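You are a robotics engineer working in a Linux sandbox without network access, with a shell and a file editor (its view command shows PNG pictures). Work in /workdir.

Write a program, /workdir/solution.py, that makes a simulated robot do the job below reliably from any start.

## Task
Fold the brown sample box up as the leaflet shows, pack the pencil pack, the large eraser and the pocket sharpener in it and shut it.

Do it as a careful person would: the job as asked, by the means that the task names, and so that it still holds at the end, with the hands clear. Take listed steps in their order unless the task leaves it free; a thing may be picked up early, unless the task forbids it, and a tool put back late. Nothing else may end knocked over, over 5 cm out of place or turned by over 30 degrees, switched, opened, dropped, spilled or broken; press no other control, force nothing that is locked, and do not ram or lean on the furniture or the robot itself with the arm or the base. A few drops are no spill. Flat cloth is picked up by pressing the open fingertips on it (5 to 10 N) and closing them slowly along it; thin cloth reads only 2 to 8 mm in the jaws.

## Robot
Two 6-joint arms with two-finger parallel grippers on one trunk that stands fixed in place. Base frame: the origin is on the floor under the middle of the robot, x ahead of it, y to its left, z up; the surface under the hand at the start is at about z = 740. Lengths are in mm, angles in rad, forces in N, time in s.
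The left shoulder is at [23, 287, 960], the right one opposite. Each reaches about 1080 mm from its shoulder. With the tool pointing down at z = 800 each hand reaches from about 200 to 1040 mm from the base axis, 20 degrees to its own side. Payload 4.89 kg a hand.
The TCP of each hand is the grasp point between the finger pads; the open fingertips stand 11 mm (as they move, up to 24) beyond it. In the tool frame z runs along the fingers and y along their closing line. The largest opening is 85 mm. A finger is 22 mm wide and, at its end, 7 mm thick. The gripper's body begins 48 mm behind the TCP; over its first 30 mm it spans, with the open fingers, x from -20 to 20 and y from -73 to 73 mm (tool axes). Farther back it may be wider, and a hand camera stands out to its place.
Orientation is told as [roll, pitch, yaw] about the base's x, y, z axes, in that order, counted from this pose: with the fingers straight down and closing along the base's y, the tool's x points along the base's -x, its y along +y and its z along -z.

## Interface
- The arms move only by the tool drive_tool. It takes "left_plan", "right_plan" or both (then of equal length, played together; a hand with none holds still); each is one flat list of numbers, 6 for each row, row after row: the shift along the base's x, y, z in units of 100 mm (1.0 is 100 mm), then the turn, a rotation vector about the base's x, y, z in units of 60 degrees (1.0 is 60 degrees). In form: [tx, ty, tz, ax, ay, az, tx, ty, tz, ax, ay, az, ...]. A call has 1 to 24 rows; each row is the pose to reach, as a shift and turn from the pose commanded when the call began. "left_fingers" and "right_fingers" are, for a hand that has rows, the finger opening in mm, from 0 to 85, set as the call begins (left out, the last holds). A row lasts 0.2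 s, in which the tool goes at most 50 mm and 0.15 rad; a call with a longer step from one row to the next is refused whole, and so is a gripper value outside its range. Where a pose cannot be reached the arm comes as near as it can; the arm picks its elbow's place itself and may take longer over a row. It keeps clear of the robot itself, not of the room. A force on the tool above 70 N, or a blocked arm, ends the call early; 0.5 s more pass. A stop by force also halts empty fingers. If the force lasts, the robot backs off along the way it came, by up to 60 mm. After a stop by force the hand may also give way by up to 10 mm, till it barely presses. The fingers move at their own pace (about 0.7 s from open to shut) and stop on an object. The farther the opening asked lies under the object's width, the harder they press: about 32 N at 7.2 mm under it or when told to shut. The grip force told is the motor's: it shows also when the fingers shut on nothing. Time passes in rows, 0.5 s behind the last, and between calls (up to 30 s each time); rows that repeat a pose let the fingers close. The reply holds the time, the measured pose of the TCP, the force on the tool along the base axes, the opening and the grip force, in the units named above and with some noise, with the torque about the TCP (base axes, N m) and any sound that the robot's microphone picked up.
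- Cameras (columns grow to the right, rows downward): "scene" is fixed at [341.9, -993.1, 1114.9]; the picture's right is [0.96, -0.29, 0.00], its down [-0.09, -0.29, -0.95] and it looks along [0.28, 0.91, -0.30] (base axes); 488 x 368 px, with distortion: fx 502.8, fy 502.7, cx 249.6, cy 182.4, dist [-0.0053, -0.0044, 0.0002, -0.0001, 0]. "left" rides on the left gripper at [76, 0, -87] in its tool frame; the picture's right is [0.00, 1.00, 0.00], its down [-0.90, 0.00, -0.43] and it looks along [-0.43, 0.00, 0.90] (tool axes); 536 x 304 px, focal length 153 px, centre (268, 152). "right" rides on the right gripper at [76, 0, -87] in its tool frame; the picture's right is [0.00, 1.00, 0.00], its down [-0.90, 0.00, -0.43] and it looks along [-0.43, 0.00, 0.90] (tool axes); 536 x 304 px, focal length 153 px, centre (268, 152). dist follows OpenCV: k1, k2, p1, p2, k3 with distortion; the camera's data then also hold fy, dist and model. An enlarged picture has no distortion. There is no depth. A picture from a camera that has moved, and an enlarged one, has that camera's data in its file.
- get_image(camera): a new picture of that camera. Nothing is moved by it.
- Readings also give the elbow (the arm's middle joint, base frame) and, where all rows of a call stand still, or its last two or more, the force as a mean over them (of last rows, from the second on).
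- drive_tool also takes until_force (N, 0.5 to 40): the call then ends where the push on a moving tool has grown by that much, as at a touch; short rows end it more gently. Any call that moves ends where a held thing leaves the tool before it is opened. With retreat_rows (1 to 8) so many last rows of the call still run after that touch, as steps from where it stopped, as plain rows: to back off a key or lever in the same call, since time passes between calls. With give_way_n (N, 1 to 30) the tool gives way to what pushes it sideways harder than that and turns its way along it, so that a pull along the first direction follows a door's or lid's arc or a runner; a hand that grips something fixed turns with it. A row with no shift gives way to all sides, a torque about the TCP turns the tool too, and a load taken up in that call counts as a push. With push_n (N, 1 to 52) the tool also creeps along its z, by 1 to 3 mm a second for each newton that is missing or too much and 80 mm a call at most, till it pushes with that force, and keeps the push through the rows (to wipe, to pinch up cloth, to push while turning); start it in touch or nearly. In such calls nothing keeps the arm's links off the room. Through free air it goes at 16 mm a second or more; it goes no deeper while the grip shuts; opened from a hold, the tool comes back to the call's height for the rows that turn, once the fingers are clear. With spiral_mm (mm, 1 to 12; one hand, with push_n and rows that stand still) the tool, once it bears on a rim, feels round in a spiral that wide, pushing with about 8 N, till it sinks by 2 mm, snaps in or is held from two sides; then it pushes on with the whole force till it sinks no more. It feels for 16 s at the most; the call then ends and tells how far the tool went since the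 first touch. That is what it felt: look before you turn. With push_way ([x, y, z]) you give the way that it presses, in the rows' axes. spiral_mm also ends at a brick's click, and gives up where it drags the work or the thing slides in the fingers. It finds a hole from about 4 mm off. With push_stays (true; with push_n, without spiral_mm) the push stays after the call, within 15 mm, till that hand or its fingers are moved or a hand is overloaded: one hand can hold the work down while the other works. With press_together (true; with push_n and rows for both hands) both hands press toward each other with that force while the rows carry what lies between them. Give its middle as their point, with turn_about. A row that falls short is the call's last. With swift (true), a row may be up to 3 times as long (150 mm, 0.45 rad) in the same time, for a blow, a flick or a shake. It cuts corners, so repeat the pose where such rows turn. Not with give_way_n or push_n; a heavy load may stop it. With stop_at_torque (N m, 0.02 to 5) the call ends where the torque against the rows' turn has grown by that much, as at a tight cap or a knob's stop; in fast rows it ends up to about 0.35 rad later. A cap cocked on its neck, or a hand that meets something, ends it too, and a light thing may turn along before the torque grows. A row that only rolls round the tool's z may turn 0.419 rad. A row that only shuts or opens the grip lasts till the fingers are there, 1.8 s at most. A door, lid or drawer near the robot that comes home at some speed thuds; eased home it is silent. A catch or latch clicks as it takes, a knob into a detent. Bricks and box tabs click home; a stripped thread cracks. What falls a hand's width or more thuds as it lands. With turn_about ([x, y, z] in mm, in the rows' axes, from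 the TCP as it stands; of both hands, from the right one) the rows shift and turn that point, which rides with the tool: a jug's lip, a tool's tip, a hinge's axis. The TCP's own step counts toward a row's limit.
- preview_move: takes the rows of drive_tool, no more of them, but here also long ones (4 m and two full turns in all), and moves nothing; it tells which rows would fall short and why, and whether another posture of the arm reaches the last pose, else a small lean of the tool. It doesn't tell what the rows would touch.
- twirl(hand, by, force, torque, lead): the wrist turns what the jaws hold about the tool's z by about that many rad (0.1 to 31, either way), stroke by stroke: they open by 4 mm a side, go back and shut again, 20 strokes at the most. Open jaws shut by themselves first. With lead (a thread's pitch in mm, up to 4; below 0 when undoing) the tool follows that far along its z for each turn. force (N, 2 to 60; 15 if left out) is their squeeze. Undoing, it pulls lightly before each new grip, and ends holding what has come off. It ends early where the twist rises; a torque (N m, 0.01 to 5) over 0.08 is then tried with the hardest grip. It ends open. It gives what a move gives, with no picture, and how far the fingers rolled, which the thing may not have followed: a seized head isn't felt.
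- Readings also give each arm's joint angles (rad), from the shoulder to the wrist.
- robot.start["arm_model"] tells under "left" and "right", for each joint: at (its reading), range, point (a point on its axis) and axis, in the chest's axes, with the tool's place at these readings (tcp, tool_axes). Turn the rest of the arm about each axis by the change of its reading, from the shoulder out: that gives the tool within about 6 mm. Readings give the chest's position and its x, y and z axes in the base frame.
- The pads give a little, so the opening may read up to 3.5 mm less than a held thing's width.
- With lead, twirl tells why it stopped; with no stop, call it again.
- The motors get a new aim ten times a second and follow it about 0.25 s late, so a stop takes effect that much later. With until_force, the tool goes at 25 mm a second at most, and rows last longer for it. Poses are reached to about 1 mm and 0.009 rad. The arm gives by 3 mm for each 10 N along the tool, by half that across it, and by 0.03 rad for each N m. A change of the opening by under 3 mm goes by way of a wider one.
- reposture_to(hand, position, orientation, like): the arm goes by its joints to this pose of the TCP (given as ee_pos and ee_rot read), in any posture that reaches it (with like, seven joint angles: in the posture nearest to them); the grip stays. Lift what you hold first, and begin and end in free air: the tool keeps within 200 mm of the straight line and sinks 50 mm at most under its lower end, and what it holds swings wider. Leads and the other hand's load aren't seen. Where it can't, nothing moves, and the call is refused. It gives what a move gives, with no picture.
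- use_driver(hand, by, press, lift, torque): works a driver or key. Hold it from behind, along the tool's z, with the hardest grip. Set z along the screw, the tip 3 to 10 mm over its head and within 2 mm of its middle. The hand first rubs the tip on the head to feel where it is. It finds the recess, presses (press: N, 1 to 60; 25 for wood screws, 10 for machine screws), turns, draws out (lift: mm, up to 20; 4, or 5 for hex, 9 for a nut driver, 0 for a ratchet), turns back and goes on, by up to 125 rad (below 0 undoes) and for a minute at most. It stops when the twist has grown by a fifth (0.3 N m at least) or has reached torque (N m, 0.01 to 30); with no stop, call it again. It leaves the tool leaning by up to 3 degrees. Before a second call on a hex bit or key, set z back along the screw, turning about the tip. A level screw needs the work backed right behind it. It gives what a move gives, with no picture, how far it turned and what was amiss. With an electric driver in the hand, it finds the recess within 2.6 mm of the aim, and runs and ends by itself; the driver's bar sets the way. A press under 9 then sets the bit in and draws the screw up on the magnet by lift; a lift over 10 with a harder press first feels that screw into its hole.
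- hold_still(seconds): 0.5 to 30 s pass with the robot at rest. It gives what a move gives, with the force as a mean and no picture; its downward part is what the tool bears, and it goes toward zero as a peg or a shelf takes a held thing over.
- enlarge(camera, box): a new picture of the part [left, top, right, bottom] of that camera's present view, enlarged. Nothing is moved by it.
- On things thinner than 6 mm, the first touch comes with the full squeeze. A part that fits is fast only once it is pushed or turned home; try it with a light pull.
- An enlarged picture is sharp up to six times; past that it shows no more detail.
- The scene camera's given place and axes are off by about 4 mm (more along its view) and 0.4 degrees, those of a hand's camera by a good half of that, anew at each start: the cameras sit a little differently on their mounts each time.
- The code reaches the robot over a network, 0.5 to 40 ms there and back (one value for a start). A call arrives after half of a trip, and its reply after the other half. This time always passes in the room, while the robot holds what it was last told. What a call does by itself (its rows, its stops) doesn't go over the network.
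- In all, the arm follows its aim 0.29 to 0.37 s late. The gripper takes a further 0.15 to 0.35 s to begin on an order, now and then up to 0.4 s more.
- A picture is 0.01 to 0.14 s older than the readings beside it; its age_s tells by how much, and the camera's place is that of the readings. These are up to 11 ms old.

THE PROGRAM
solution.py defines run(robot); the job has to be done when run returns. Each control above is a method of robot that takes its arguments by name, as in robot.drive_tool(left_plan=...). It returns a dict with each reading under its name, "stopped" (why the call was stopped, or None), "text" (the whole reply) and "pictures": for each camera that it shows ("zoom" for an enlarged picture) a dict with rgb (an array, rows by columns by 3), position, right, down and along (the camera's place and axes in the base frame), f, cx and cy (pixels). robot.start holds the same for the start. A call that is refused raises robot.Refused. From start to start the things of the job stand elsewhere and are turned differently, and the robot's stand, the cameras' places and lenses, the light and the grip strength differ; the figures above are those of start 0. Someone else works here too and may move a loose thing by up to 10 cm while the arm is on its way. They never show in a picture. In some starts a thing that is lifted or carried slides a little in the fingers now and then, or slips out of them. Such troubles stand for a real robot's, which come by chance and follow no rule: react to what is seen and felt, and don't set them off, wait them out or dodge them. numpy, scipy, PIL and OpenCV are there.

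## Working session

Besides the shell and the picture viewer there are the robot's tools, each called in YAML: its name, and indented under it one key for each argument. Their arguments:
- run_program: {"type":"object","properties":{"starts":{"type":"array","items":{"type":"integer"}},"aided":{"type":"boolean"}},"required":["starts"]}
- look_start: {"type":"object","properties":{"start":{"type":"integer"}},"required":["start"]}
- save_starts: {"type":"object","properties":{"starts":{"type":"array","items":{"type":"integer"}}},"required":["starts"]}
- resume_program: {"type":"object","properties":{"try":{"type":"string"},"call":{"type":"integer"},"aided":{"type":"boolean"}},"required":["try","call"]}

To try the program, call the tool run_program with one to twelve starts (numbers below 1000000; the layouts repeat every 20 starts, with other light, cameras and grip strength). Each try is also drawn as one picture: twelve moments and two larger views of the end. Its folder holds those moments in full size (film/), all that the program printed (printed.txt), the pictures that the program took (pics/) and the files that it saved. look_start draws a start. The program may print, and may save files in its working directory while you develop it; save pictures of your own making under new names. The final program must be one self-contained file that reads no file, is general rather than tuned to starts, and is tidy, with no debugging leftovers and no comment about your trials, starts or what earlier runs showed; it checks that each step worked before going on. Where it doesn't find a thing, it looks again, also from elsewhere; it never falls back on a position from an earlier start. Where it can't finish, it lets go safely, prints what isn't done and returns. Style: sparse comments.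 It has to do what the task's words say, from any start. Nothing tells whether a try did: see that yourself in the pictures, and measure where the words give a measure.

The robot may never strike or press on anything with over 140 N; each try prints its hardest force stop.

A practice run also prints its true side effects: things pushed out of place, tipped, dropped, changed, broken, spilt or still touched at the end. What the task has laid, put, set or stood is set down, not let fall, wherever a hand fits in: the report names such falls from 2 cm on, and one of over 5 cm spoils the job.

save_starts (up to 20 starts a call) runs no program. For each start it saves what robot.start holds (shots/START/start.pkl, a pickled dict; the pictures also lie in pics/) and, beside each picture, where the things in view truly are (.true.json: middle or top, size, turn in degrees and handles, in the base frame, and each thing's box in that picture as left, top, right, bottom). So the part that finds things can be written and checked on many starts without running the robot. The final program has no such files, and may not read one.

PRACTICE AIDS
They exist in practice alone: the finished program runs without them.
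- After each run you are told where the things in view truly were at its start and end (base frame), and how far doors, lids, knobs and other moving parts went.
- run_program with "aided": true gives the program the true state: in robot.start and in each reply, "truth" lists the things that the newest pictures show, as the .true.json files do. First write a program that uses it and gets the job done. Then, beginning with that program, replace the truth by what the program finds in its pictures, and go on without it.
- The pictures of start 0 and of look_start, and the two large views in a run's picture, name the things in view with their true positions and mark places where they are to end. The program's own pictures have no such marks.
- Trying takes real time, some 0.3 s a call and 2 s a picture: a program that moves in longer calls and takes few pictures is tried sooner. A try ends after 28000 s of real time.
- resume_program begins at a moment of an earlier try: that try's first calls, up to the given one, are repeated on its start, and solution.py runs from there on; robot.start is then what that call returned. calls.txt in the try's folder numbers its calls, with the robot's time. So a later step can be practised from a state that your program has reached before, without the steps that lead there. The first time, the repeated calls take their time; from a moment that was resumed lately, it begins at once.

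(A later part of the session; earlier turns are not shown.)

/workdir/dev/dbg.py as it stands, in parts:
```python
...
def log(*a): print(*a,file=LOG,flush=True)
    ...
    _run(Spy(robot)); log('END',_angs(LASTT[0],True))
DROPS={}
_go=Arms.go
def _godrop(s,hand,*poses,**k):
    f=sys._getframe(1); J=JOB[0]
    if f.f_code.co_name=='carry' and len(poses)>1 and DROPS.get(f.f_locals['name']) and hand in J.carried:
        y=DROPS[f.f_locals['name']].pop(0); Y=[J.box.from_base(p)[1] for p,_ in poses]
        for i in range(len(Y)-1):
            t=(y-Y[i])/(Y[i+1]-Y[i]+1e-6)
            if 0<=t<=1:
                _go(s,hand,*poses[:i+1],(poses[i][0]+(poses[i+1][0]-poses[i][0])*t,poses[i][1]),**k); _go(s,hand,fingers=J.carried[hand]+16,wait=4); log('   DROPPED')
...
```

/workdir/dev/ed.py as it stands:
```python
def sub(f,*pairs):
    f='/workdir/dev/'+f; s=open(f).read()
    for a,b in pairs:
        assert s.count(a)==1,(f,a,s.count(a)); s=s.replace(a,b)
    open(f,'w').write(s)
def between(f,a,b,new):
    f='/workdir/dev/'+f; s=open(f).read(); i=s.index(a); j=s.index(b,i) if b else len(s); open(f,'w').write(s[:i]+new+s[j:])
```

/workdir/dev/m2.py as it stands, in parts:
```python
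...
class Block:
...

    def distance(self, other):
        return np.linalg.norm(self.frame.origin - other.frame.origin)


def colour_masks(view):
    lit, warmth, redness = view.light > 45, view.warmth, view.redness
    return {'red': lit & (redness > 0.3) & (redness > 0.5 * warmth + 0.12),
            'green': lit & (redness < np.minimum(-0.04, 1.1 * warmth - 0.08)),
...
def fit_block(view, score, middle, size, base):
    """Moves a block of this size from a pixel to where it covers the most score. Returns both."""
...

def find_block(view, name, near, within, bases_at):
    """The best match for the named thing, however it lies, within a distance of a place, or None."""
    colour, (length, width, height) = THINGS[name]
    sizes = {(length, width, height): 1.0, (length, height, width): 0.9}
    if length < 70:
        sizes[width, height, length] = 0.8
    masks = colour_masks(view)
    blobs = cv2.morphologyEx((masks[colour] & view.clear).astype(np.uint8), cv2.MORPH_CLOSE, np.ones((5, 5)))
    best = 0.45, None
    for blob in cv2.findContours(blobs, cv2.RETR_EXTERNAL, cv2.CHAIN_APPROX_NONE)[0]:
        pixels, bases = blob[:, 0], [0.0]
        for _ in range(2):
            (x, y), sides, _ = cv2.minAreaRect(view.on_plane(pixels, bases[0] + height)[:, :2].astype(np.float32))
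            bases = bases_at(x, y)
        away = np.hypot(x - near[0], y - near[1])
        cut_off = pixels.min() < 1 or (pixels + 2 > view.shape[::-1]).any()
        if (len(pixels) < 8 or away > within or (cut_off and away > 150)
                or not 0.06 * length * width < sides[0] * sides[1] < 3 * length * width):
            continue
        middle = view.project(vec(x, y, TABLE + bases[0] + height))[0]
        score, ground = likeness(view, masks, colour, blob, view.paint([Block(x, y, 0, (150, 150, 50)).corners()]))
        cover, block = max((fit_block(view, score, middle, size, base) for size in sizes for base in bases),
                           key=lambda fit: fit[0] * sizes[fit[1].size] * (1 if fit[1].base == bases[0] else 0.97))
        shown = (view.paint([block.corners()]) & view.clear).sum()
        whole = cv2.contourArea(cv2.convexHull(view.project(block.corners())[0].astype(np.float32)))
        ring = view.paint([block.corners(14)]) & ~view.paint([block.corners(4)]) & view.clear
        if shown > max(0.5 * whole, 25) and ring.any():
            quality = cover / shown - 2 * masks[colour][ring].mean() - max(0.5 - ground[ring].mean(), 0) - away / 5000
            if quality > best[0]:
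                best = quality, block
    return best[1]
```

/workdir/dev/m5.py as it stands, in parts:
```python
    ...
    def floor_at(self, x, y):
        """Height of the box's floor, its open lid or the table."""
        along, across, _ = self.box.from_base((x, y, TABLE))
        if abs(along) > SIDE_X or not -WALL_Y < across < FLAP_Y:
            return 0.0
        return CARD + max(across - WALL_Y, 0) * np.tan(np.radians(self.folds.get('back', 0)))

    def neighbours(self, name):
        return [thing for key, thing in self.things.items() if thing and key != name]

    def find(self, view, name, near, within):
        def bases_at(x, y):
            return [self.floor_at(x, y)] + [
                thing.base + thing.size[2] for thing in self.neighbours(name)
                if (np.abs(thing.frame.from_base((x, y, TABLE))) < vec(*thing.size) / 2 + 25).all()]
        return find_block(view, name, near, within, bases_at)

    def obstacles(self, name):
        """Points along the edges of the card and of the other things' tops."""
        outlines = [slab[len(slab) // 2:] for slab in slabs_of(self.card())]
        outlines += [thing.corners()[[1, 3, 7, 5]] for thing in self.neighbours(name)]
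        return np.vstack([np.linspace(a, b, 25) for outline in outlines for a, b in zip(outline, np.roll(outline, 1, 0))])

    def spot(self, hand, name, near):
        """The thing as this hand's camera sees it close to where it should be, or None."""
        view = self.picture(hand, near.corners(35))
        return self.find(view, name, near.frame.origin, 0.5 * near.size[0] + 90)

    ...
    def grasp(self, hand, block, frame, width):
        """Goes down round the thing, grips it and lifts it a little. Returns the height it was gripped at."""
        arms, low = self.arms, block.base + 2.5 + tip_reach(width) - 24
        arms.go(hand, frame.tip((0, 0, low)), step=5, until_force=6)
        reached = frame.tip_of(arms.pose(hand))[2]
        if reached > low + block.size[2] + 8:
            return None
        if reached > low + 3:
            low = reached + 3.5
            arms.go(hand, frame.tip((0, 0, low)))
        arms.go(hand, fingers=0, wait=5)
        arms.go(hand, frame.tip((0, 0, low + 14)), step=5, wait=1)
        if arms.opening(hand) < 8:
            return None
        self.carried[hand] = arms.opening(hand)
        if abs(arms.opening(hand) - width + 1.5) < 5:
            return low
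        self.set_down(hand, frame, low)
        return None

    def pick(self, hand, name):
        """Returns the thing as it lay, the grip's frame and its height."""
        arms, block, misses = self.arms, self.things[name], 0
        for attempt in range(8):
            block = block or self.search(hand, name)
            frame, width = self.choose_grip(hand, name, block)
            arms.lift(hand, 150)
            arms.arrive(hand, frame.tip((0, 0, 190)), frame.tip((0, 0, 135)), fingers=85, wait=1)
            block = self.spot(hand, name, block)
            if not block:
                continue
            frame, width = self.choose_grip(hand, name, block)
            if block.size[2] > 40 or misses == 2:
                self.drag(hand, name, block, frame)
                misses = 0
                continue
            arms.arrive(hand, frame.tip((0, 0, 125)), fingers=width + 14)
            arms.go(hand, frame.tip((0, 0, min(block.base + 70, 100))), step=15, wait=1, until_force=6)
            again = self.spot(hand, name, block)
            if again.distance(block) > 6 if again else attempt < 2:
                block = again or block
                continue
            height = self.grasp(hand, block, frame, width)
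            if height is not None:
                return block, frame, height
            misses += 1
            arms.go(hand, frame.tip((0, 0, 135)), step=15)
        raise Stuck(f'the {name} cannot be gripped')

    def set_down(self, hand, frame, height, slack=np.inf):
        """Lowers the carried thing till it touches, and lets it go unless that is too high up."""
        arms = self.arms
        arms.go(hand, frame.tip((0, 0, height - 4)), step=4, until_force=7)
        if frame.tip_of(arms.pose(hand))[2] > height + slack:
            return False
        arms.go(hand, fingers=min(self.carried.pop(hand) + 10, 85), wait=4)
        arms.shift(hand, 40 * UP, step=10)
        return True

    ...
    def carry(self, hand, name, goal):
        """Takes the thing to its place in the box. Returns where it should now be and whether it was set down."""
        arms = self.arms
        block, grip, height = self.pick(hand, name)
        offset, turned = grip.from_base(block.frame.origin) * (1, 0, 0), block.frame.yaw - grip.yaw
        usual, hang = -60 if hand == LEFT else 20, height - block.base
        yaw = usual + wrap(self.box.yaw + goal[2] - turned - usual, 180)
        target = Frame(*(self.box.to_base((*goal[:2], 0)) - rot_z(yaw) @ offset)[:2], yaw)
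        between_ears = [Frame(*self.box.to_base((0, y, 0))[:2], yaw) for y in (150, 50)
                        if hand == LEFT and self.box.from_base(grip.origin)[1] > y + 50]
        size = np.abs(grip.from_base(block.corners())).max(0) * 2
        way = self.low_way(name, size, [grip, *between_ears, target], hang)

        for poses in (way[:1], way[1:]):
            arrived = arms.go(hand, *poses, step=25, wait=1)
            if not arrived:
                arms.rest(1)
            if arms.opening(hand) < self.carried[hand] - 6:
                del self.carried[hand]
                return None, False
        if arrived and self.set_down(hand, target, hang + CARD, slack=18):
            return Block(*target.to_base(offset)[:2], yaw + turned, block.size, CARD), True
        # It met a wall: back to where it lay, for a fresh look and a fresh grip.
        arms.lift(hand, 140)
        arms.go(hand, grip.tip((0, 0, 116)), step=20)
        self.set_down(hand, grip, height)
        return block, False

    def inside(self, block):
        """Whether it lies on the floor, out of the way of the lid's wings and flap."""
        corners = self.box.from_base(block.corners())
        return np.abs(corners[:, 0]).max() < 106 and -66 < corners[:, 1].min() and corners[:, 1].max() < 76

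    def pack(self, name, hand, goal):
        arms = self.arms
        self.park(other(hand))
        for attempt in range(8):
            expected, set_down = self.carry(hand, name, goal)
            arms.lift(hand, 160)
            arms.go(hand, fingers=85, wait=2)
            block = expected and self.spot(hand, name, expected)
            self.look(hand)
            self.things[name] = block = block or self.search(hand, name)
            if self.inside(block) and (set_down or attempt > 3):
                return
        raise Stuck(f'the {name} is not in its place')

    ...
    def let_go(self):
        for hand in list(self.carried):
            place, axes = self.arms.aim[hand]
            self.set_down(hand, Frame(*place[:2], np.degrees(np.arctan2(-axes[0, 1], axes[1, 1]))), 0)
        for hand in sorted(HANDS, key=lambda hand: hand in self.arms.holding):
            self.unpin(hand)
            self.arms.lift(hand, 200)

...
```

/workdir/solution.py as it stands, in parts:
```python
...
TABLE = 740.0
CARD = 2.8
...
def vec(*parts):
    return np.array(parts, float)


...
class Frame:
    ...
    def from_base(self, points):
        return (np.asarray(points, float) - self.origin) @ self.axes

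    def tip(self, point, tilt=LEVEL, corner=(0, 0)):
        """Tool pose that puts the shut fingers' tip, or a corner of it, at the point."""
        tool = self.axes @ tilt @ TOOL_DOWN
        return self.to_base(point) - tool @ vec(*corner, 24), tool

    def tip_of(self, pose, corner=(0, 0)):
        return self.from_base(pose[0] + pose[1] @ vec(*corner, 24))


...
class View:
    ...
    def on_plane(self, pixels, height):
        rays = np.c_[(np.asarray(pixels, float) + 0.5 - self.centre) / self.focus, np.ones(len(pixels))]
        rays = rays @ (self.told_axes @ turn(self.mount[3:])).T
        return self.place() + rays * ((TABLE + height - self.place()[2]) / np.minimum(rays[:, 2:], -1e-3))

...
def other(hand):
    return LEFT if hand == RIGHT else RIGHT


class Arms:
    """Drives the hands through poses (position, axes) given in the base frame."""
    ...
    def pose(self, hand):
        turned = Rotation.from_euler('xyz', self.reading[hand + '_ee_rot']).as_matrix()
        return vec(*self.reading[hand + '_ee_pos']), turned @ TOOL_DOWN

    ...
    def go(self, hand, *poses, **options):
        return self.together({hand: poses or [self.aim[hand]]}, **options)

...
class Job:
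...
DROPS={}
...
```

```bash
cd /workdir; dev/S 056; ls view | head -50; ls runs/056_start68
```

```text
## 056_start19 397 lines; 
END B-0.2,+0.8,-0.0 bw=88 fw=90 iw=96 lfe=90 llw=90 ls=89 lid=92 lf=87 rfe=90 rlw=89 wt=84
  calls/maxF 1:3/2 2:36/35 3:32/32 4:72/33 5:34/27 6:56/34 7:15/1 8:15/1 9:15/1 10:36/29
## 056_start61 395 lines; 
END B-0.6,-0.1,-0.2 bw=88 fw=90 iw=93 lfe=90 llw=92 lid=92 lf=87 rfe=90 rlw=91 rs=89 wt=87
  calls/maxF 1:3/0 2:37/33 3:32/30 4:73/36 5:32/30 6:53/37 7:15/2 8:15/2 9:15/2 10:37/29
## 056_start67 395 lines; 
END B+0.3,-0.2,+0.6 bw=89 fw=90 iw=94 lfe=90 llw=91 ls=89 lid=91 lf=87 rfe=90 rlw=88 wt=86
  calls/maxF 1:3/1 2:39/35 3:32/33 4:70/33 5:34/29 6:53/34 7:15/1 8:15/2 9:15/2 10:36/29
## 056_start68 386 lines; 
END B-0.2,-1.2,+0.3 bw=88 fw=89 iw=91 lfe=90 llw=90 ls=89 lid=92 lf=86 rfe=90 rlw=90 wt=89
  calls/maxF 1:3/1 2:34/33 3:32/31 4:69/38 5:34/32 6:52/34 7:15/4 8:15/2 9:15/2 10:35/28
leaf.png
scenes0.png
scenes1.png
top.png
v.png
v1.png
calls.txt
film
film.png
log.txt
looks.pkl
pics
printed.txt
solution.py
state1.pkl
state10.pkl
state2.pkl
state3.pkl
state4.pkl
state5.pkl
state6.pkl
state7.pkl
state8.pkl
state9.pkl
```

View /workdir/runs/056_start68/film.png

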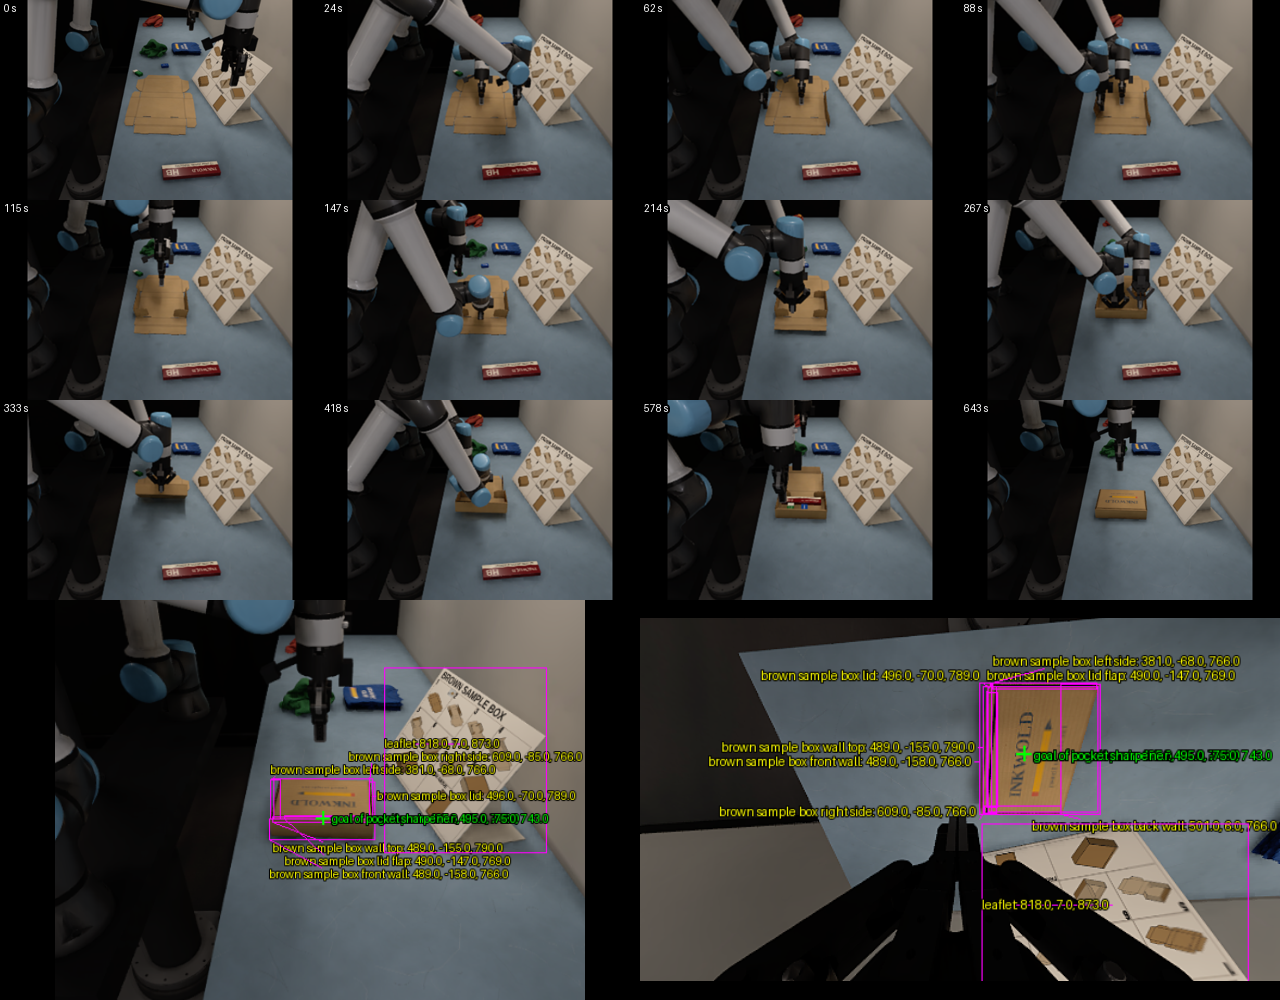

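```bash
cd /workdir; cp solution.py dev/sol_v4_dev.py; dev/P 056_start68 | grep -E "block|===" | tail -14; cat > dev/D <<'E'
#!/bin/bash
# D run "drops dict" [upto]
/workdir/dev/B $1 7 ${3:-9}; echo "Arms.go=_godrop; DROPS.update($2)" >> /workdir/solution.py
E
chmod +x dev/D; dev/D 054_start17 "{'pencil pack':[-84],'eraser':[200,42],'sharpener':[120,20]}"
```

```text
=== step 6 fold_lid () call 197
=== step 7 pack ('pencil pack',) call 257
   block pencil pack right ('116.1,-357.6', 4, (195, 47, 17), 0) err -0.4,-0.6,8.0 -0
   block pencil pack right ('115.5,-357.0', 4, (195, 47, 17), 0) err 0.1,-1.2,8.0 -0
   block pencil pack right ('-1.3,43.4', 176, (195, 47, 17), 3) err -0.3,1.3,11.0 -0
=== step 8 pack ('eraser',) call 277
   block eraser left ('-161.6,334.2', 130, (68, 31, 17), 0) err -0.0,0.3,8.0 -0
   block eraser left ('-161.4,334.1', 130, (68, 31, 17), 0) err 0.2,0.4,8.0 -0
   block eraser left ('-52.1,-25.0', 84, (68, 31, 17), 3) err 2.2,-0.1,11.0 0
=== step 9 pack ('sharpener',) call 297
   block sharpener left ('2.5,443.0', 10, (48, 32, 18), 0) err 1.3,-0.4,9.0 0
   block sharpener left ('2.8,442.8', 10, (48, 32, 18), 0) err 1.1,-0.1,9.0 0
   block sharpener left ('14.4,-21.6', 85, (48, 32, 18), 3) err 0.9,-0.1,12.0 0
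=== step 10 shut () call 317
/workdir/runs/054_start17 call 258
```

resume_program:
  try: "054_start17"
  call: 258
  aided: true

```text
start 17: the program ran to its end; ended at 789 s after 185 calls; force stops 0; side effects: none; picture: runs/057_start17/film.png
truly, at the start (base frame, mm): brown sample box middle [562.0, 1.0, 741.0], turned -8.0 degrees; pencil pack middle [548.0, -368.0, 748.0], turned -6.0 degrees; brown sample box inside top [562.0, 2.0, 743.0], turned -8.0 degrees; large eraser middle [387.0, 268.0, 748.0], turned -108.0 degrees; pocket sharpener middle [708.0, 373.0, 749.0], turned -161.0 degrees; brown sample box inner wall middle [541.0, -158.0, 741.0], turned to -0.0 degrees (shut 90.0, open 0.0); brown sample box right front ear middle [685.0, -124.0, 741.0], turned to -0.0 degrees (shut 90.0, open 0.0); brown sample box lid flap middle [602.0, 300.0, 741.0], turned to 0.0 degrees (shut 90.0, open 0.0); brown sample box wall top middle [545.0, -131.0, 741.0], turned to -0.0 degrees (shut 90.0, open 0.0); brown sample box front wall middle [548.0, -104.0, 741.0], turned to -0.0 degrees (shut 90.0, open 0.0); brown sample box left lid wing middle [463.0, 225.0, 741.0], turned to 0.0 degrees (shut 90.0, open 0.0); brown sample box lid middle [589.0, 205.0, 741.0], turned to 0.0 degrees (shut 90.0, open 0.0); brown sample box right side middle [699.0, -18.0, 741.0], turned to 0.0 degrees (shut 90.0, open 0.0); brown sample box back wall middle [576.0, 105.0, 741.0], turned to -0.0 degrees (shut 90.0, open 0.0); brown sample box left back ear middle [439.0, 123.0, 741.0], turned to 0.0 degrees (shut 90.0, open 0.0); brown sample box right lid wing middle [717.0, 191.0, 741.0], turned to 0.0 degrees (shut 90.0, open 0.0)
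truly, at the end (base frame, mm): brown sample box middle [567.0, 5.0, 741.0], turned -8.0 degrees; pencil pack middle [571.0, 47.0, 751.0], turned -7.0 degrees; brown sample box inside top [567.0, 7.0, 743.0], turned -8.0 degrees; large eraser middle [513.0, -3.0, 760.0], turned 82.0 degrees; pocket sharpener middle [579.0, -13.0, 752.0], turned 82.0 degrees; brown sample box lid flap middle [604.0, 290.0, 796.0], turned to 56.9 degrees (shut 90.0, open 0.0); brown sample box lid middle [593.0, 207.0, 764.0], turned to -1.5 degrees (shut 90.0, open 0.0); brown sample box left lid wing middle [485.0, 222.0, 783.0], turned to 91.4 degrees (shut 90.0, open 0.0); brown sample box right lid wing middle [703.0, 193.0, 783.0], turned to 88.1 degrees (shut 90.0, open 0.0); brown sample box back wall middle [581.0, 109.0, 746.0], turned to 11.5 degrees (shut 90.0, open 0.0); brown sample box left back ear middle [490.0, 94.0, 766.0], turned to 89.3 degrees (shut 90.0, open 0.0); brown sample box right back ear middle [664.0, 72.0, 766.0], turned to 88.8 degrees (shut 90.0, open 0.0); brown sample box wall top middle [556.0, -73.0, 790.0], turned to 81.0 degrees (shut 90.0, open 0.0); brown sample box front wall middle [556.0, -76.0, 766.0], turned to 89.5 degrees (shut 90.0, open 0.0); brown sample box left front ear middle [472.0, -62.0, 766.0], turned to 89.6 degrees (shut 90.0, open 0.0); brown sample box inner wall middle [557.0, -69.0, 767.0], turned to 98.1 degrees (shut 90.0, open 0.0)
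truly, parts that move: brown sample box inner wall turns from 90 (shut) to 0 (open) degrees: -0 at the start, -0 to 98.1 on the way, 98.1 at the end; brown sample box right front ear turns from 90 (shut) to 0 (open) degrees: -0 at the start, -0 to 89.6 on the way, 89.6 at the end; brown sample box lid flap turns from 90 (shut) to 0 (open) degrees: 0 at the start, 0 to 57 on the way, 56.9 at the end; brown sample box wall top turns from 90 (shut) to 0 (open) degrees: -0 at the start, -0 to 81.3 on the way, 81 at the end; brown sample box front wall turns from 90 (shut) to 0 (open) degrees: -0 at the start, -0 to 89.5 on the way, 89.5 at the end; brown sample box left lid wing turns from 90 (shut) to 0 (open) degrees: 0 at the start, 0 to 91.4 on the way, 91.4 at the end; brown sample box lid turns from 90 (shut) to 0 (open) degrees: 0 at the start, -1.6 to 0 on the way, -1.5 at the end; brown sample box right side turns from 90 (shut) to 0 (open) degrees: 0 at the start, 0 to 88.8 on the way, 88.8 at the end
Stopped: dev stop. Not done: shutting the lid
```

```bash
cd /workdir; dev/P 057 135; dev/S 057
```

```text
=== step 7 pack ('pencil pack',) call 258
   block pencil pack right ('29.5,-364.5', -5, (195, 47, 17), 0) err -1.3,-2.6,8.0 -1
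#263 t470 pick:1114  R(29.7,-364.4,71.8)F(-0,1,-0)w61.3 
   block pencil pack right ('29.3,-364.8', -6, (195, 47, 17), 0) err -1.2,-2.3,8.0 -0
#265 t474 grasp:1080  R(29.4,-365.5,0.0)F(-1,0,0)w61.3 
#266 t476 grasp:1087  R(29.5,-365.4,0.5)F(-0,0,1)w46.1 
#267 t478 grasp:1088  R(29.6,-364.3,14.7)F(0,-0,-0)w46.1 
   DROPPED
   look right 
   block pencil pack right ('8.7,-124.8', -8, (195, 47, 17), 0) []
   block pencil pack right ('9.9,-126.4', 173, (195, 47, 17), 0) []
#282 t502 pick:1114  R(9.8,-125.4,71.7)F(1,0,-0)w61.3  
   block pencil pack right ('10.7,-126.6', 173, (195, 47, 17), 0) []
#284 t504 grasp:1080 STOP R(10.9,-125.7,37.7)F(0,-1,2)w61.3  
#285 t506 pick:1123  R(9.3,-126.7,134.4)F(-1,1,-0)w61.3  
   block pencil pack right ('9.9,-126.4', 173, (195, 47, 17), 0) []
#289 t512 pick:1114  R(7.9,-127.0,69.8)F(0,0,-1)w60.9  
   block pencil pack right ('10.4,-126.5', 173, (195, 47, 17), 0) []
#291 t516 grasp:1080 STOP R(10.6,-125.0,5.8)F(-1,0,1)w60.9  
#292 t517 grasp:1086  R(8.9,-127.2,8.7)F(-1,0,-1)w60.9  
#293 t520 grasp:1087  R(9.1,-127.2,9.1)F(-1,-0,1)w46.3 bw=13 
#294 t521 grasp:1088  R(9.4,-127.4,23.2)F(0,-0,-0)w46.3 
#295 t523 carry:1163 STOP R(8.1,-127.0,71.7)F(-0,1,-0) stopped in row 3 (right hand): the held thing left
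   look right fw=90 iw=98 lfe=90 llw=91 ls=89 lf=57 rbe=89 rlw=88 rs=89 wt=81
   block pencil pack right ('7.9,-136.1', 172, (195, 47, 17), 0) err 0.3,2.7,8.0 -0
   block pencil pack right ('8.9,-137.7', 172, (195, 47, 17), 0) err 1.3,1.2,8.0 -0
#305 t538 pick:1114  R(9.5,-137.8,69.0)F(-0,1,0)w61.5 
   block pencil pack right ('9.3,-137.9', 172, (195, 47, 17), 0) err 1.7,1.0,8.0 -0
#307 t541 grasp:1080 STOP R(9.5,-138.3,1.6)F(0,0,0)w61.5 
#308 t544 grasp:1087  R(9.5,-138.3,2.0)F(0,-0,-1)w46.0 
#309 t545 grasp:1088  R(8.5,-136.4,14.9)F(0,-0,-1)w46.0 
#312 t553 set_down:1129 STOP R(0.3,42.0,4.9)F(0,-0,1)w46.0 
   block pencil pack right ('0.3,43.5', -7, (195, 47, 17), 3) err -1.4,-2.0,11.0 0
   look right fw=90 iw=98 lbe=89 lfe=90 llw=91 ls=89 lf=57 rlw=88 rs=89 wt=81
=== step 8 pack ('eraser',) call 319
   block eraser left ('-212.9,238.1', 72, (68, 31, 17), 0) err -0.7,-1.6,8.0 0
#324 t576 pick:1114  L(-213.1,237.5,70.0)F(-1,0,1)w45.3 
   block eraser left ('-212.2,236.2', 72, (68, 31, 17), 0) err 1.1,-0.5,8.0 -0
#326 t580 grasp:1080  L(-212.6,237.8,3.3)F(1,-1,0)w45.3 
#327 t582 grasp:1087  L(-212.6,237.8,3.5)F(0,-1,0)w31.2 
#328 t584 grasp:1088  L(-212.7,237.4,16.2)F(0,1,-0)w31.2 
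   DROPPED
   look left bw=12 fw=90 iw=98 lbe=89 lfe=90 llw=91 lid=-2 lf=57 rbe=89 rlw=88 wt=81
   block eraser left ('-167.2,236.5', 53, (68, 31, 17), 0) err 1.2,-0.9,8.0 -1
   block eraser left ('-165.9,238.3', 52, (68, 31, 17), 0) err -1.0,-0.7,8.0 -0
#342 t608 pick:1114  L(-174.4,221.8,70.1)F(-0,0,0)w45.3 
   block eraser left ('-165.9,238.1', 52, (68, 31, 17), 0) err -0.8,-0.5,8.0 0
#344 t612 grasp:1080  L(-176.7,220.6,2.4)F(1,-0,-0)w45.3 
   block eraser left ('-206.7,173.6', 52, (68, 31, 17), 0) err 0.2,-0.7,8.0 2
#351 t625 pick:1114  L(-206.4,173.9,71.0)F(0,1,-0)w45.1 
   block eraser left ('-206.3,174.2', 52, (68, 31, 17), 0) err -0.5,-0.6,8.0 0
#353 t628 grasp:1080  L(-207.0,174.0,2.5)F(-1,-0,1)w45.1 
#354 t631 grasp:1087  L(-206.5,173.7,2.6)F(-1,1,-0)w31.1 
#355 t632 grasp:1088  L(-207.0,173.7,16.3)F(-0,0,0)w31.1 
   DROPPED
   look left bw=12 fw=90 iw=98 lbe=89 lfe=90 llw=91 lid=-2 lf=57 rbe=89 rlw=88 wt=81
   block eraser left ('-1.9,29.4', 83, (68, 31, 17), 3) err 12.6,3.9,28.0 -2
   block eraser left ('-6.4,34.0', 81, (68, 31, 17), 3) err 7.9,-0.3,28.0 0
#370 t662 pick:1114  L(-6.2,33.8,70.9)F(0,0,-0)w45.2 
   block eraser left ('-6.8,33.6', 83, (68, 31, 17), 3) err 8.3,-1.0,28.0 -2
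#372 t665 grasp:1080 STOP L(-5.9,33.8,17.5)F(0,-1,1)w45.2 
#373 t666 grasp:1086  L(-7.2,34.3,20.6)F(-0,0,0)w45.2 
#374 t668 grasp:1087  L(-7.1,34.3,21.0)F(0,-1,2)w30.9 
#375 t670 grasp:1088  L(-6.9,34.1,34.6)F(-0,-1,-0)w30.9 
#378 t676 set_down:1129 STOP L(-52.7,-21.5,20.8)F(-0,0,2)w30.9 
   block eraser left ('-53.2,-17.6', 83, (68, 31, 17), 3) err 2.0,-0.2,20.0 -1
   look left bw=12 fw=90 iw=98 lbe=89 lfe=90 llw=91 lid=-2 lf=57 rbe=89 rlw=88 wt=81
=== step 9 pack ('sharpener',) call 385
   block sharpener left ('93.1,382.8', 20, (48, 32, 18), 0) err -0.7,-0.4,9.0 -0
#390 t695 pick:1114  L(92.0,383.4,70.2)F(0,0,-0)w46.2 
   block sharpener left ('93.5,383.2', 19, (48, 32, 18), 0) err -1.2,-0.7,9.0 0
#392 t699 grasp:1080  L(92.0,381.5,1.9)F(-0,-1,-0)w46.2 
#393 t701 grasp:1087  L(92.2,381.4,1.9)F(-0,0,-0)w31.9 
#394 t702 grasp:1088  L(93.1,381.4,15.8)F(-0,-0,0)w31.9 
   DROPPED
   look left bw=12 fw=90 iw=98 lbe=89 lfe=90 llw=91 lid=-2 lf=57 rbe=89 rlw=88 wt=81
   block sharpener left ('0.1,115.9', 83, (48, 32, 18), 10) err 0.8,0.2,20.0 0
   block sharpener left ('0.3,115.4', 84, (48, 32, 18), 10) err 1.3,0.4,20.0 -0
#409 t731 pick:1114  L(-0.0,114.9,80.0)F(0,1,-0)w46.3 
   block sharpener left ('-0.3,114.5', 82, (48, 32, 18), 10) err 2.2,-0.2,20.0 1
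#411 t735 grasp:1080  L(0.6,115.9,11.9)F(-0,0,-0)w46.3 
#412 t737 grasp:1087  L(0.6,115.9,11.9)F(1,-1,1)w32.0 
#413 t738 grasp:1088  L(0.3,115.8,25.3)F(-0,0,0)w32.0 
   DROPPED
   look left bw=12 fw=90 iw=98 lbe=89 lfe=90 llw=91 lid=-2 lf=57 rbe=89 rlw=88 wt=81
   block sharpener left ('11.0,9.2', 84, (48, 32, 18), 3) err 13.2,4.9,29.0 0
   block sharpener left ('5.3,17.5', 85, (48, 32, 18), 3) err 4.7,-0.8,29.0 -1
#428 t764 pick:1114  L(5.4,6.9,72.8)F(-1,0,0)w45.8 
   block sharpener left ('6.0,14.6', 84, (48, 32, 18), 3) err 7.7,-0.0,29.0 0
#430 t768 grasp:1080 STOP L(4.9,8.1,17.3)F(-1,-1,2)w45.8 
#431 t769 grasp:1086  L(5.8,6.8,21.6)F(0,-0,0)w45.8 
#432 t771 grasp:1087  L(5.7,6.9,21.6)F(-0,-0,0)w31.9 
#433 t773 grasp:1088  L(5.7,7.0,35.5)F(-0,0,0)w31.9 
   block sharpener left ('12.9,-17.8', 83, (48, 32, 18), 3) err 0.8,-1.1,12.0 -1
   look left bw=12 fw=90 iw=98 lbe=89 lfe=90 llw=91 lid=-2 lf=57 rbe=89 rlw=88 wt=81
## 057_start17 197 lines; 
END B-0.1,-0.8,-0.7 bw=12 fw=90 iw=98 lbe=89 lfe=90 llw=91 lid=-2 lf=57 rbe=89 rlw=88 wt=81
  calls/maxF 7:45/2 8:50/2 9:44/2
```

```bash
cd /workdir/dev; cat ed.py; python3 - <<'E'
from ed import sub, between
sub('m2.py','''    def distance(self, other):
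        return np.linalg.norm(self.frame.origin - other.frame.origin)
''','''    def distance(self, other):
        return np.linalg.norm(self.frame.origin - other.frame.origin)

    def overlaps(self, other):
        points = other.frame.from_base(np.vstack([self.corners(-6), self.frame.origin]))
        return (np.abs(points[:, :2]) < vec(*other.size[:2]) / 2).all(1).any()
''')
sub('m2.py','def find_block(view, name, near, within, bases_at):','def find_block(view, name, near, within, floor_at, others):')
sub('m2.py','''        pixels, bases = blob[:, 0], [0.0]
        for _ in range(2):
            (x, y), sides, _ = cv2.minAreaRect(view.on_plane(pixels, bases[0] + height)[:, :2].astype(np.float32))
            bases = bases_at(x, y)
''','''        pixels, floor = blob[:, 0], 0.0
        for _ in range(2):
            (x, y), sides, _ = cv2.minAreaRect(view.on_plane(pixels, floor + height)[:, :2].astype(np.float32))
            floor = floor_at(x, y)
''')
sub('m2.py','TABLE + bases[0] + height))[0]','TABLE + floor + height))[0]')
sub('m2.py','''        cover, block = max((fit_block(view, score, middle, size, base) for size in sizes for base in bases),
                           key=lambda fit: fit[0] * sizes[fit[1].size] * (1 if fit[1].base == bases[0] else 0.97))
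''','''
        def best_lie(base):
            fits = [fit_block(view, score, middle, size, base) for size in sizes]
            return max(fits, key=lambda fit: fit[0] * sizes[fit[1].size])

        cover, block = best_lie(floor)
        for below in filter(block.overlaps, others):
            cover, block = best_lie(below.base + below.size[2])
''')
sub('m5.py','''        def bases_at(x, y):
            return [self.floor_at(x, y)] + [
                thing.base + thing.size[2] for thing in self.neighbours(name)
                if (np.abs(thing.frame.from_base((x, y, TABLE))) < vec(*thing.size) / 2 + 25).all()]
        return find_block(view, name, near, within, bases_at)
''','''        return find_block(view, name, near, within, self.floor_at, self.neighbours(name))
''')
sub('m5.py','''            block = self.spot(hand, name, block)
            if not block:
                continue
''','''            self.things[name] = block = self.spot(hand, name, block)
            if not block:
                continue
''')
sub('m5.py','''    def set_down(self, hand, frame, height, slack=np.inf):
        """Lowers the carried thing till it touches, and lets it go unless that is too high up."""
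        arms = self.arms
        arms.go(hand, frame.tip((0, 0, height - 4)), step=4, until_force=7)
        if frame.tip_of(arms.pose(hand))[2] > height + slack:
''','''    def set_down(self, hand, frame, highest=np.inf):
        """Lowers the carried thing till it touches, and lets it go unless that is too high up."""
        arms = self.arms
        arms.go(hand, frame.tip((0, 0, -3)), step=4, until_force=7)
        if frame.tip_of(arms.pose(hand))[2] > highest:
''')
sub('m5.py','self.set_down(hand, frame, low)','self.set_down(hand, frame)')
sub('m5.py','self.set_down(hand, target, hang + CARD, slack=18)','self.set_down(hand, target, highest=hang + 32)')
sub('m5.py','self.set_down(hand, grip, height)','self.set_down(hand, grip)')
sub('m5.py','np.degrees(np.arctan2(-axes[0, 1], axes[1, 1]))), 0)','np.degrees(np.arctan2(-axes[0, 1], axes[1, 1]))))')
sub('m5.py','''        """Whether it lies on the floor, out of the way of the lid's wings and flap."""
        corners = self.box.from_base(block.corners())
        return np.abs(corners[:, 0]).max() < 106 and -66 < corners[:, 1].min() and corners[:, 1].max() < 76
''','''        """Whether it lies in the tray, out of the way of the lid, its wings and its flap."""
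        corners = self.box.from_base(block.corners())
        return ((-106, -66, 0) < corners).all() and (corners < (106, 76, 44)).all()
''')
sub('m5.py','''        for attempt in range(8):
            expected, set_down = self.carry(hand, name, goal)
''','''        for _ in range(8):
            try:
                expected, set_down = self.carry(hand, name, goal)
            except Stuck as trouble:
                if hand in self.carried or not (self.things[name] and self.inside(self.things[name])):
                    raise
                print(f'The {name} is left in the box as it lies: {trouble}.')
                return
''')
sub('m5.py','if self.inside(block) and (set_down or attempt > 3):','if set_down and self.inside(block):')
sub('dbg.py','''DROPS={}
''','''DROPS={}
def random_drops():
    old=Job.pack
    def pack(s,name,*a):
        rng=np.random.default_rng(int(abs(s.box.x*1000))+len(name))
        if name not in DROPS: DROPS[name]=[float(rng.uniform(-100,-45))] if name[0]=='p' else [float(rng.uniform(130,330)),float(rng.uniform(-5,110))]
        log('   DROPS',np.round(DROPS[name])); return old(s,name,*a)
    Job.pack=pack; Arms.go=_godrop
''')
E
cd ..; python3 dev/t7.py 056 | cut -c1-400 | grep -v "look:\|calibr"; dev/B; echo "random_drops()" >> solution.py
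```

```text
def sub(f,*pairs):
    f='/workdir/dev/'+f; s=open(f).read()
    for a,b in pairs:
        assert s.count(a)==1,(f,a,s.count(a)); s=s.replace(a,b)
    open(f,'w').write(s)
def between(f,a,b,new):
    f='/workdir/dev/'+f; s=open(f).read(); i=s.index(a); j=s.index(b,i) if b else len(s); open(f,'w').write(s[:i]+new+s[j:])
[(('era', 'hid'), 79), (('era', 'miss'), 1), (('era', 'ok'), 26), (('era', 'ok2'), 14), (('pen', 'hid'), 78), (('pen', 'miss'), 1), (('pen', 'ok'), 40), (('pen', 'ok2'), 1), (('sha', 'hid'), 75), (('sha', 'miss'), 6), (('sha', 'ok'), 37), (('sha', 'ok2'), 2)]Traceback (most recent call last):
  File "<stdin>", line 2, in <module>
  File "/workdir/dev/ed.py", line 4, in sub
    for a,b in pairs:
        ^^^
ValueError: too many values to unpack (expected 2)
```

```bash
cd /workdir/dev; echo "
def rep(f,a,b): sub(f,(a,b))" >> ed.py; python3 - <<'E'
from ed import rep as sub, between
sub('m2.py','''        return np.linalg.norm(self.frame.origin - other.frame.origin)
''','''        return np.linalg.norm(self.frame.origin - other.frame.origin)

    def overlaps(self, other):
        points = other.frame.from_base(np.vstack([self.corners(-6), self.frame.origin]))
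        return (np.abs(points[:, :2]) < vec(*other.size[:2]) / 2).all(1).any()
''')
sub('m2.py','within, bases_at):','within, floor_at, others):')
between('m2.py','        pixels, bases = blob','        away =','''        pixels, floor = blob[:, 0], 0.0
        for _ in range(2):
            (x, y), sides, _ = cv2.minAreaRect(view.on_plane(pixels, floor + height)[:, :2].astype(np.float32))
            floor = floor_at(x, y)
''')
sub('m2.py','TABLE + bases[0] + height))[0]','TABLE + floor + height))[0]')
between('m2.py','        cover, block = max((fit_block','        shown =','''
        def best_lie(base):
            fits = [fit_block(view, score, middle, size, base) for size in sizes]
            return max(fits, key=lambda fit: fit[0] * sizes[fit[1].size])

        cover, block = best_lie(floor)
        for below in filter(block.overlaps, others):
            cover, block = best_lie(below.base + below.size[2])
''')
between('m5.py','        def bases_at','\n    def obstacles','''        return find_block(view, name, near, within, self.floor_at, self.neighbours(name))
''')
sub('m5.py','''            block = self.spot(hand, name, block)
            if not block:''','''            self.things[name] = block = self.spot(hand, name, block)
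            if not block:''')
sub('m5.py','height, slack=np.inf):','highest=np.inf):')
sub('m5.py','frame.tip((0, 0, height - 4)), step=4','frame.tip((0, 0, -3)), step=4')
sub('m5.py','[2] > height + slack:','[2] > highest:')
sub('m5.py','self.set_down(hand, frame, low)','self.set_down(hand, frame)')
sub('m5.py','self.set_down(hand, target, hang + CARD, slack=18)','self.set_down(hand, target, highest=hang + 32)')
sub('m5.py','self.set_down(hand, grip, height)','self.set_down(hand, grip)')
sub('m5.py','axes[1, 1]))), 0)','axes[1, 1]))))')
between('m5.py','        """Whether it lies on the floor','\n    def pack','''        """Whether it lies in the tray, out of the way of the lid, its wings and its flap."""
        corners = self.box.from_base(block.corners())
        return ((-106, -66, 0) < corners).all() and (corners < (106, 76, 44)).all()
''')
sub('m5.py','''        for attempt in range(8):
            expected, set_down = self.carry(hand, name, goal)
''','''        for _ in range(8):
            try:
                expected, set_down = self.carry(hand, name, goal)
            except Stuck as trouble:
                if hand in self.carried or not (self.things[name] and self.inside(self.things[name])):
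                    raise
                print(f'The {name} is left in the box as it lies: {trouble}.')
                return
''')
sub('m5.py','if self.inside(block) and (set_down or attempt > 3):','if set_down and self.inside(block):')
sub('dbg.py','''DROPS={}
''','''DROPS={}
def random_drops():
    old=Job.pack
    def pack(s,name,*a):
        rng=np.random.default_rng(int(abs(s.box.x*1000))+len(name))
        if name not in DROPS: DROPS[name]=[float(rng.uniform(-100,-45))] if name[0]=='p' else [float(rng.uniform(130,330)),float(rng.uniform(-5,110))]
        log('   DROPS',np.round(DROPS[name])); return old(s,name,*a)
    Job.pack=pack; Arms.go=_godrop
''')
E
cd ..; python3 dev/t7.py 056 | cut -c1-400 | grep -v "look:\|calibr"; dev/B; echo "random_drops()" >> solution.py; tail -22 solution.py | cut -c1-100 | head -3
```

```text
[(('era', 'hid'), 79), (('era', 'miss'), 1), (('era', 'ok'), 26), (('era', 'ok2'), 14), (('pen', 'hid'), 78), (('pen', 'miss'), 1), (('pen', 'ok'), 40), (('pen', 'ok2'), 1), (('sha', 'hid'), 75), (('sha', 'miss'), 6), (('sha', 'ok'), 37), (('sha', 'ok2'), 2)]
DROPS={}
def random_drops():
    old=Job.pack
```

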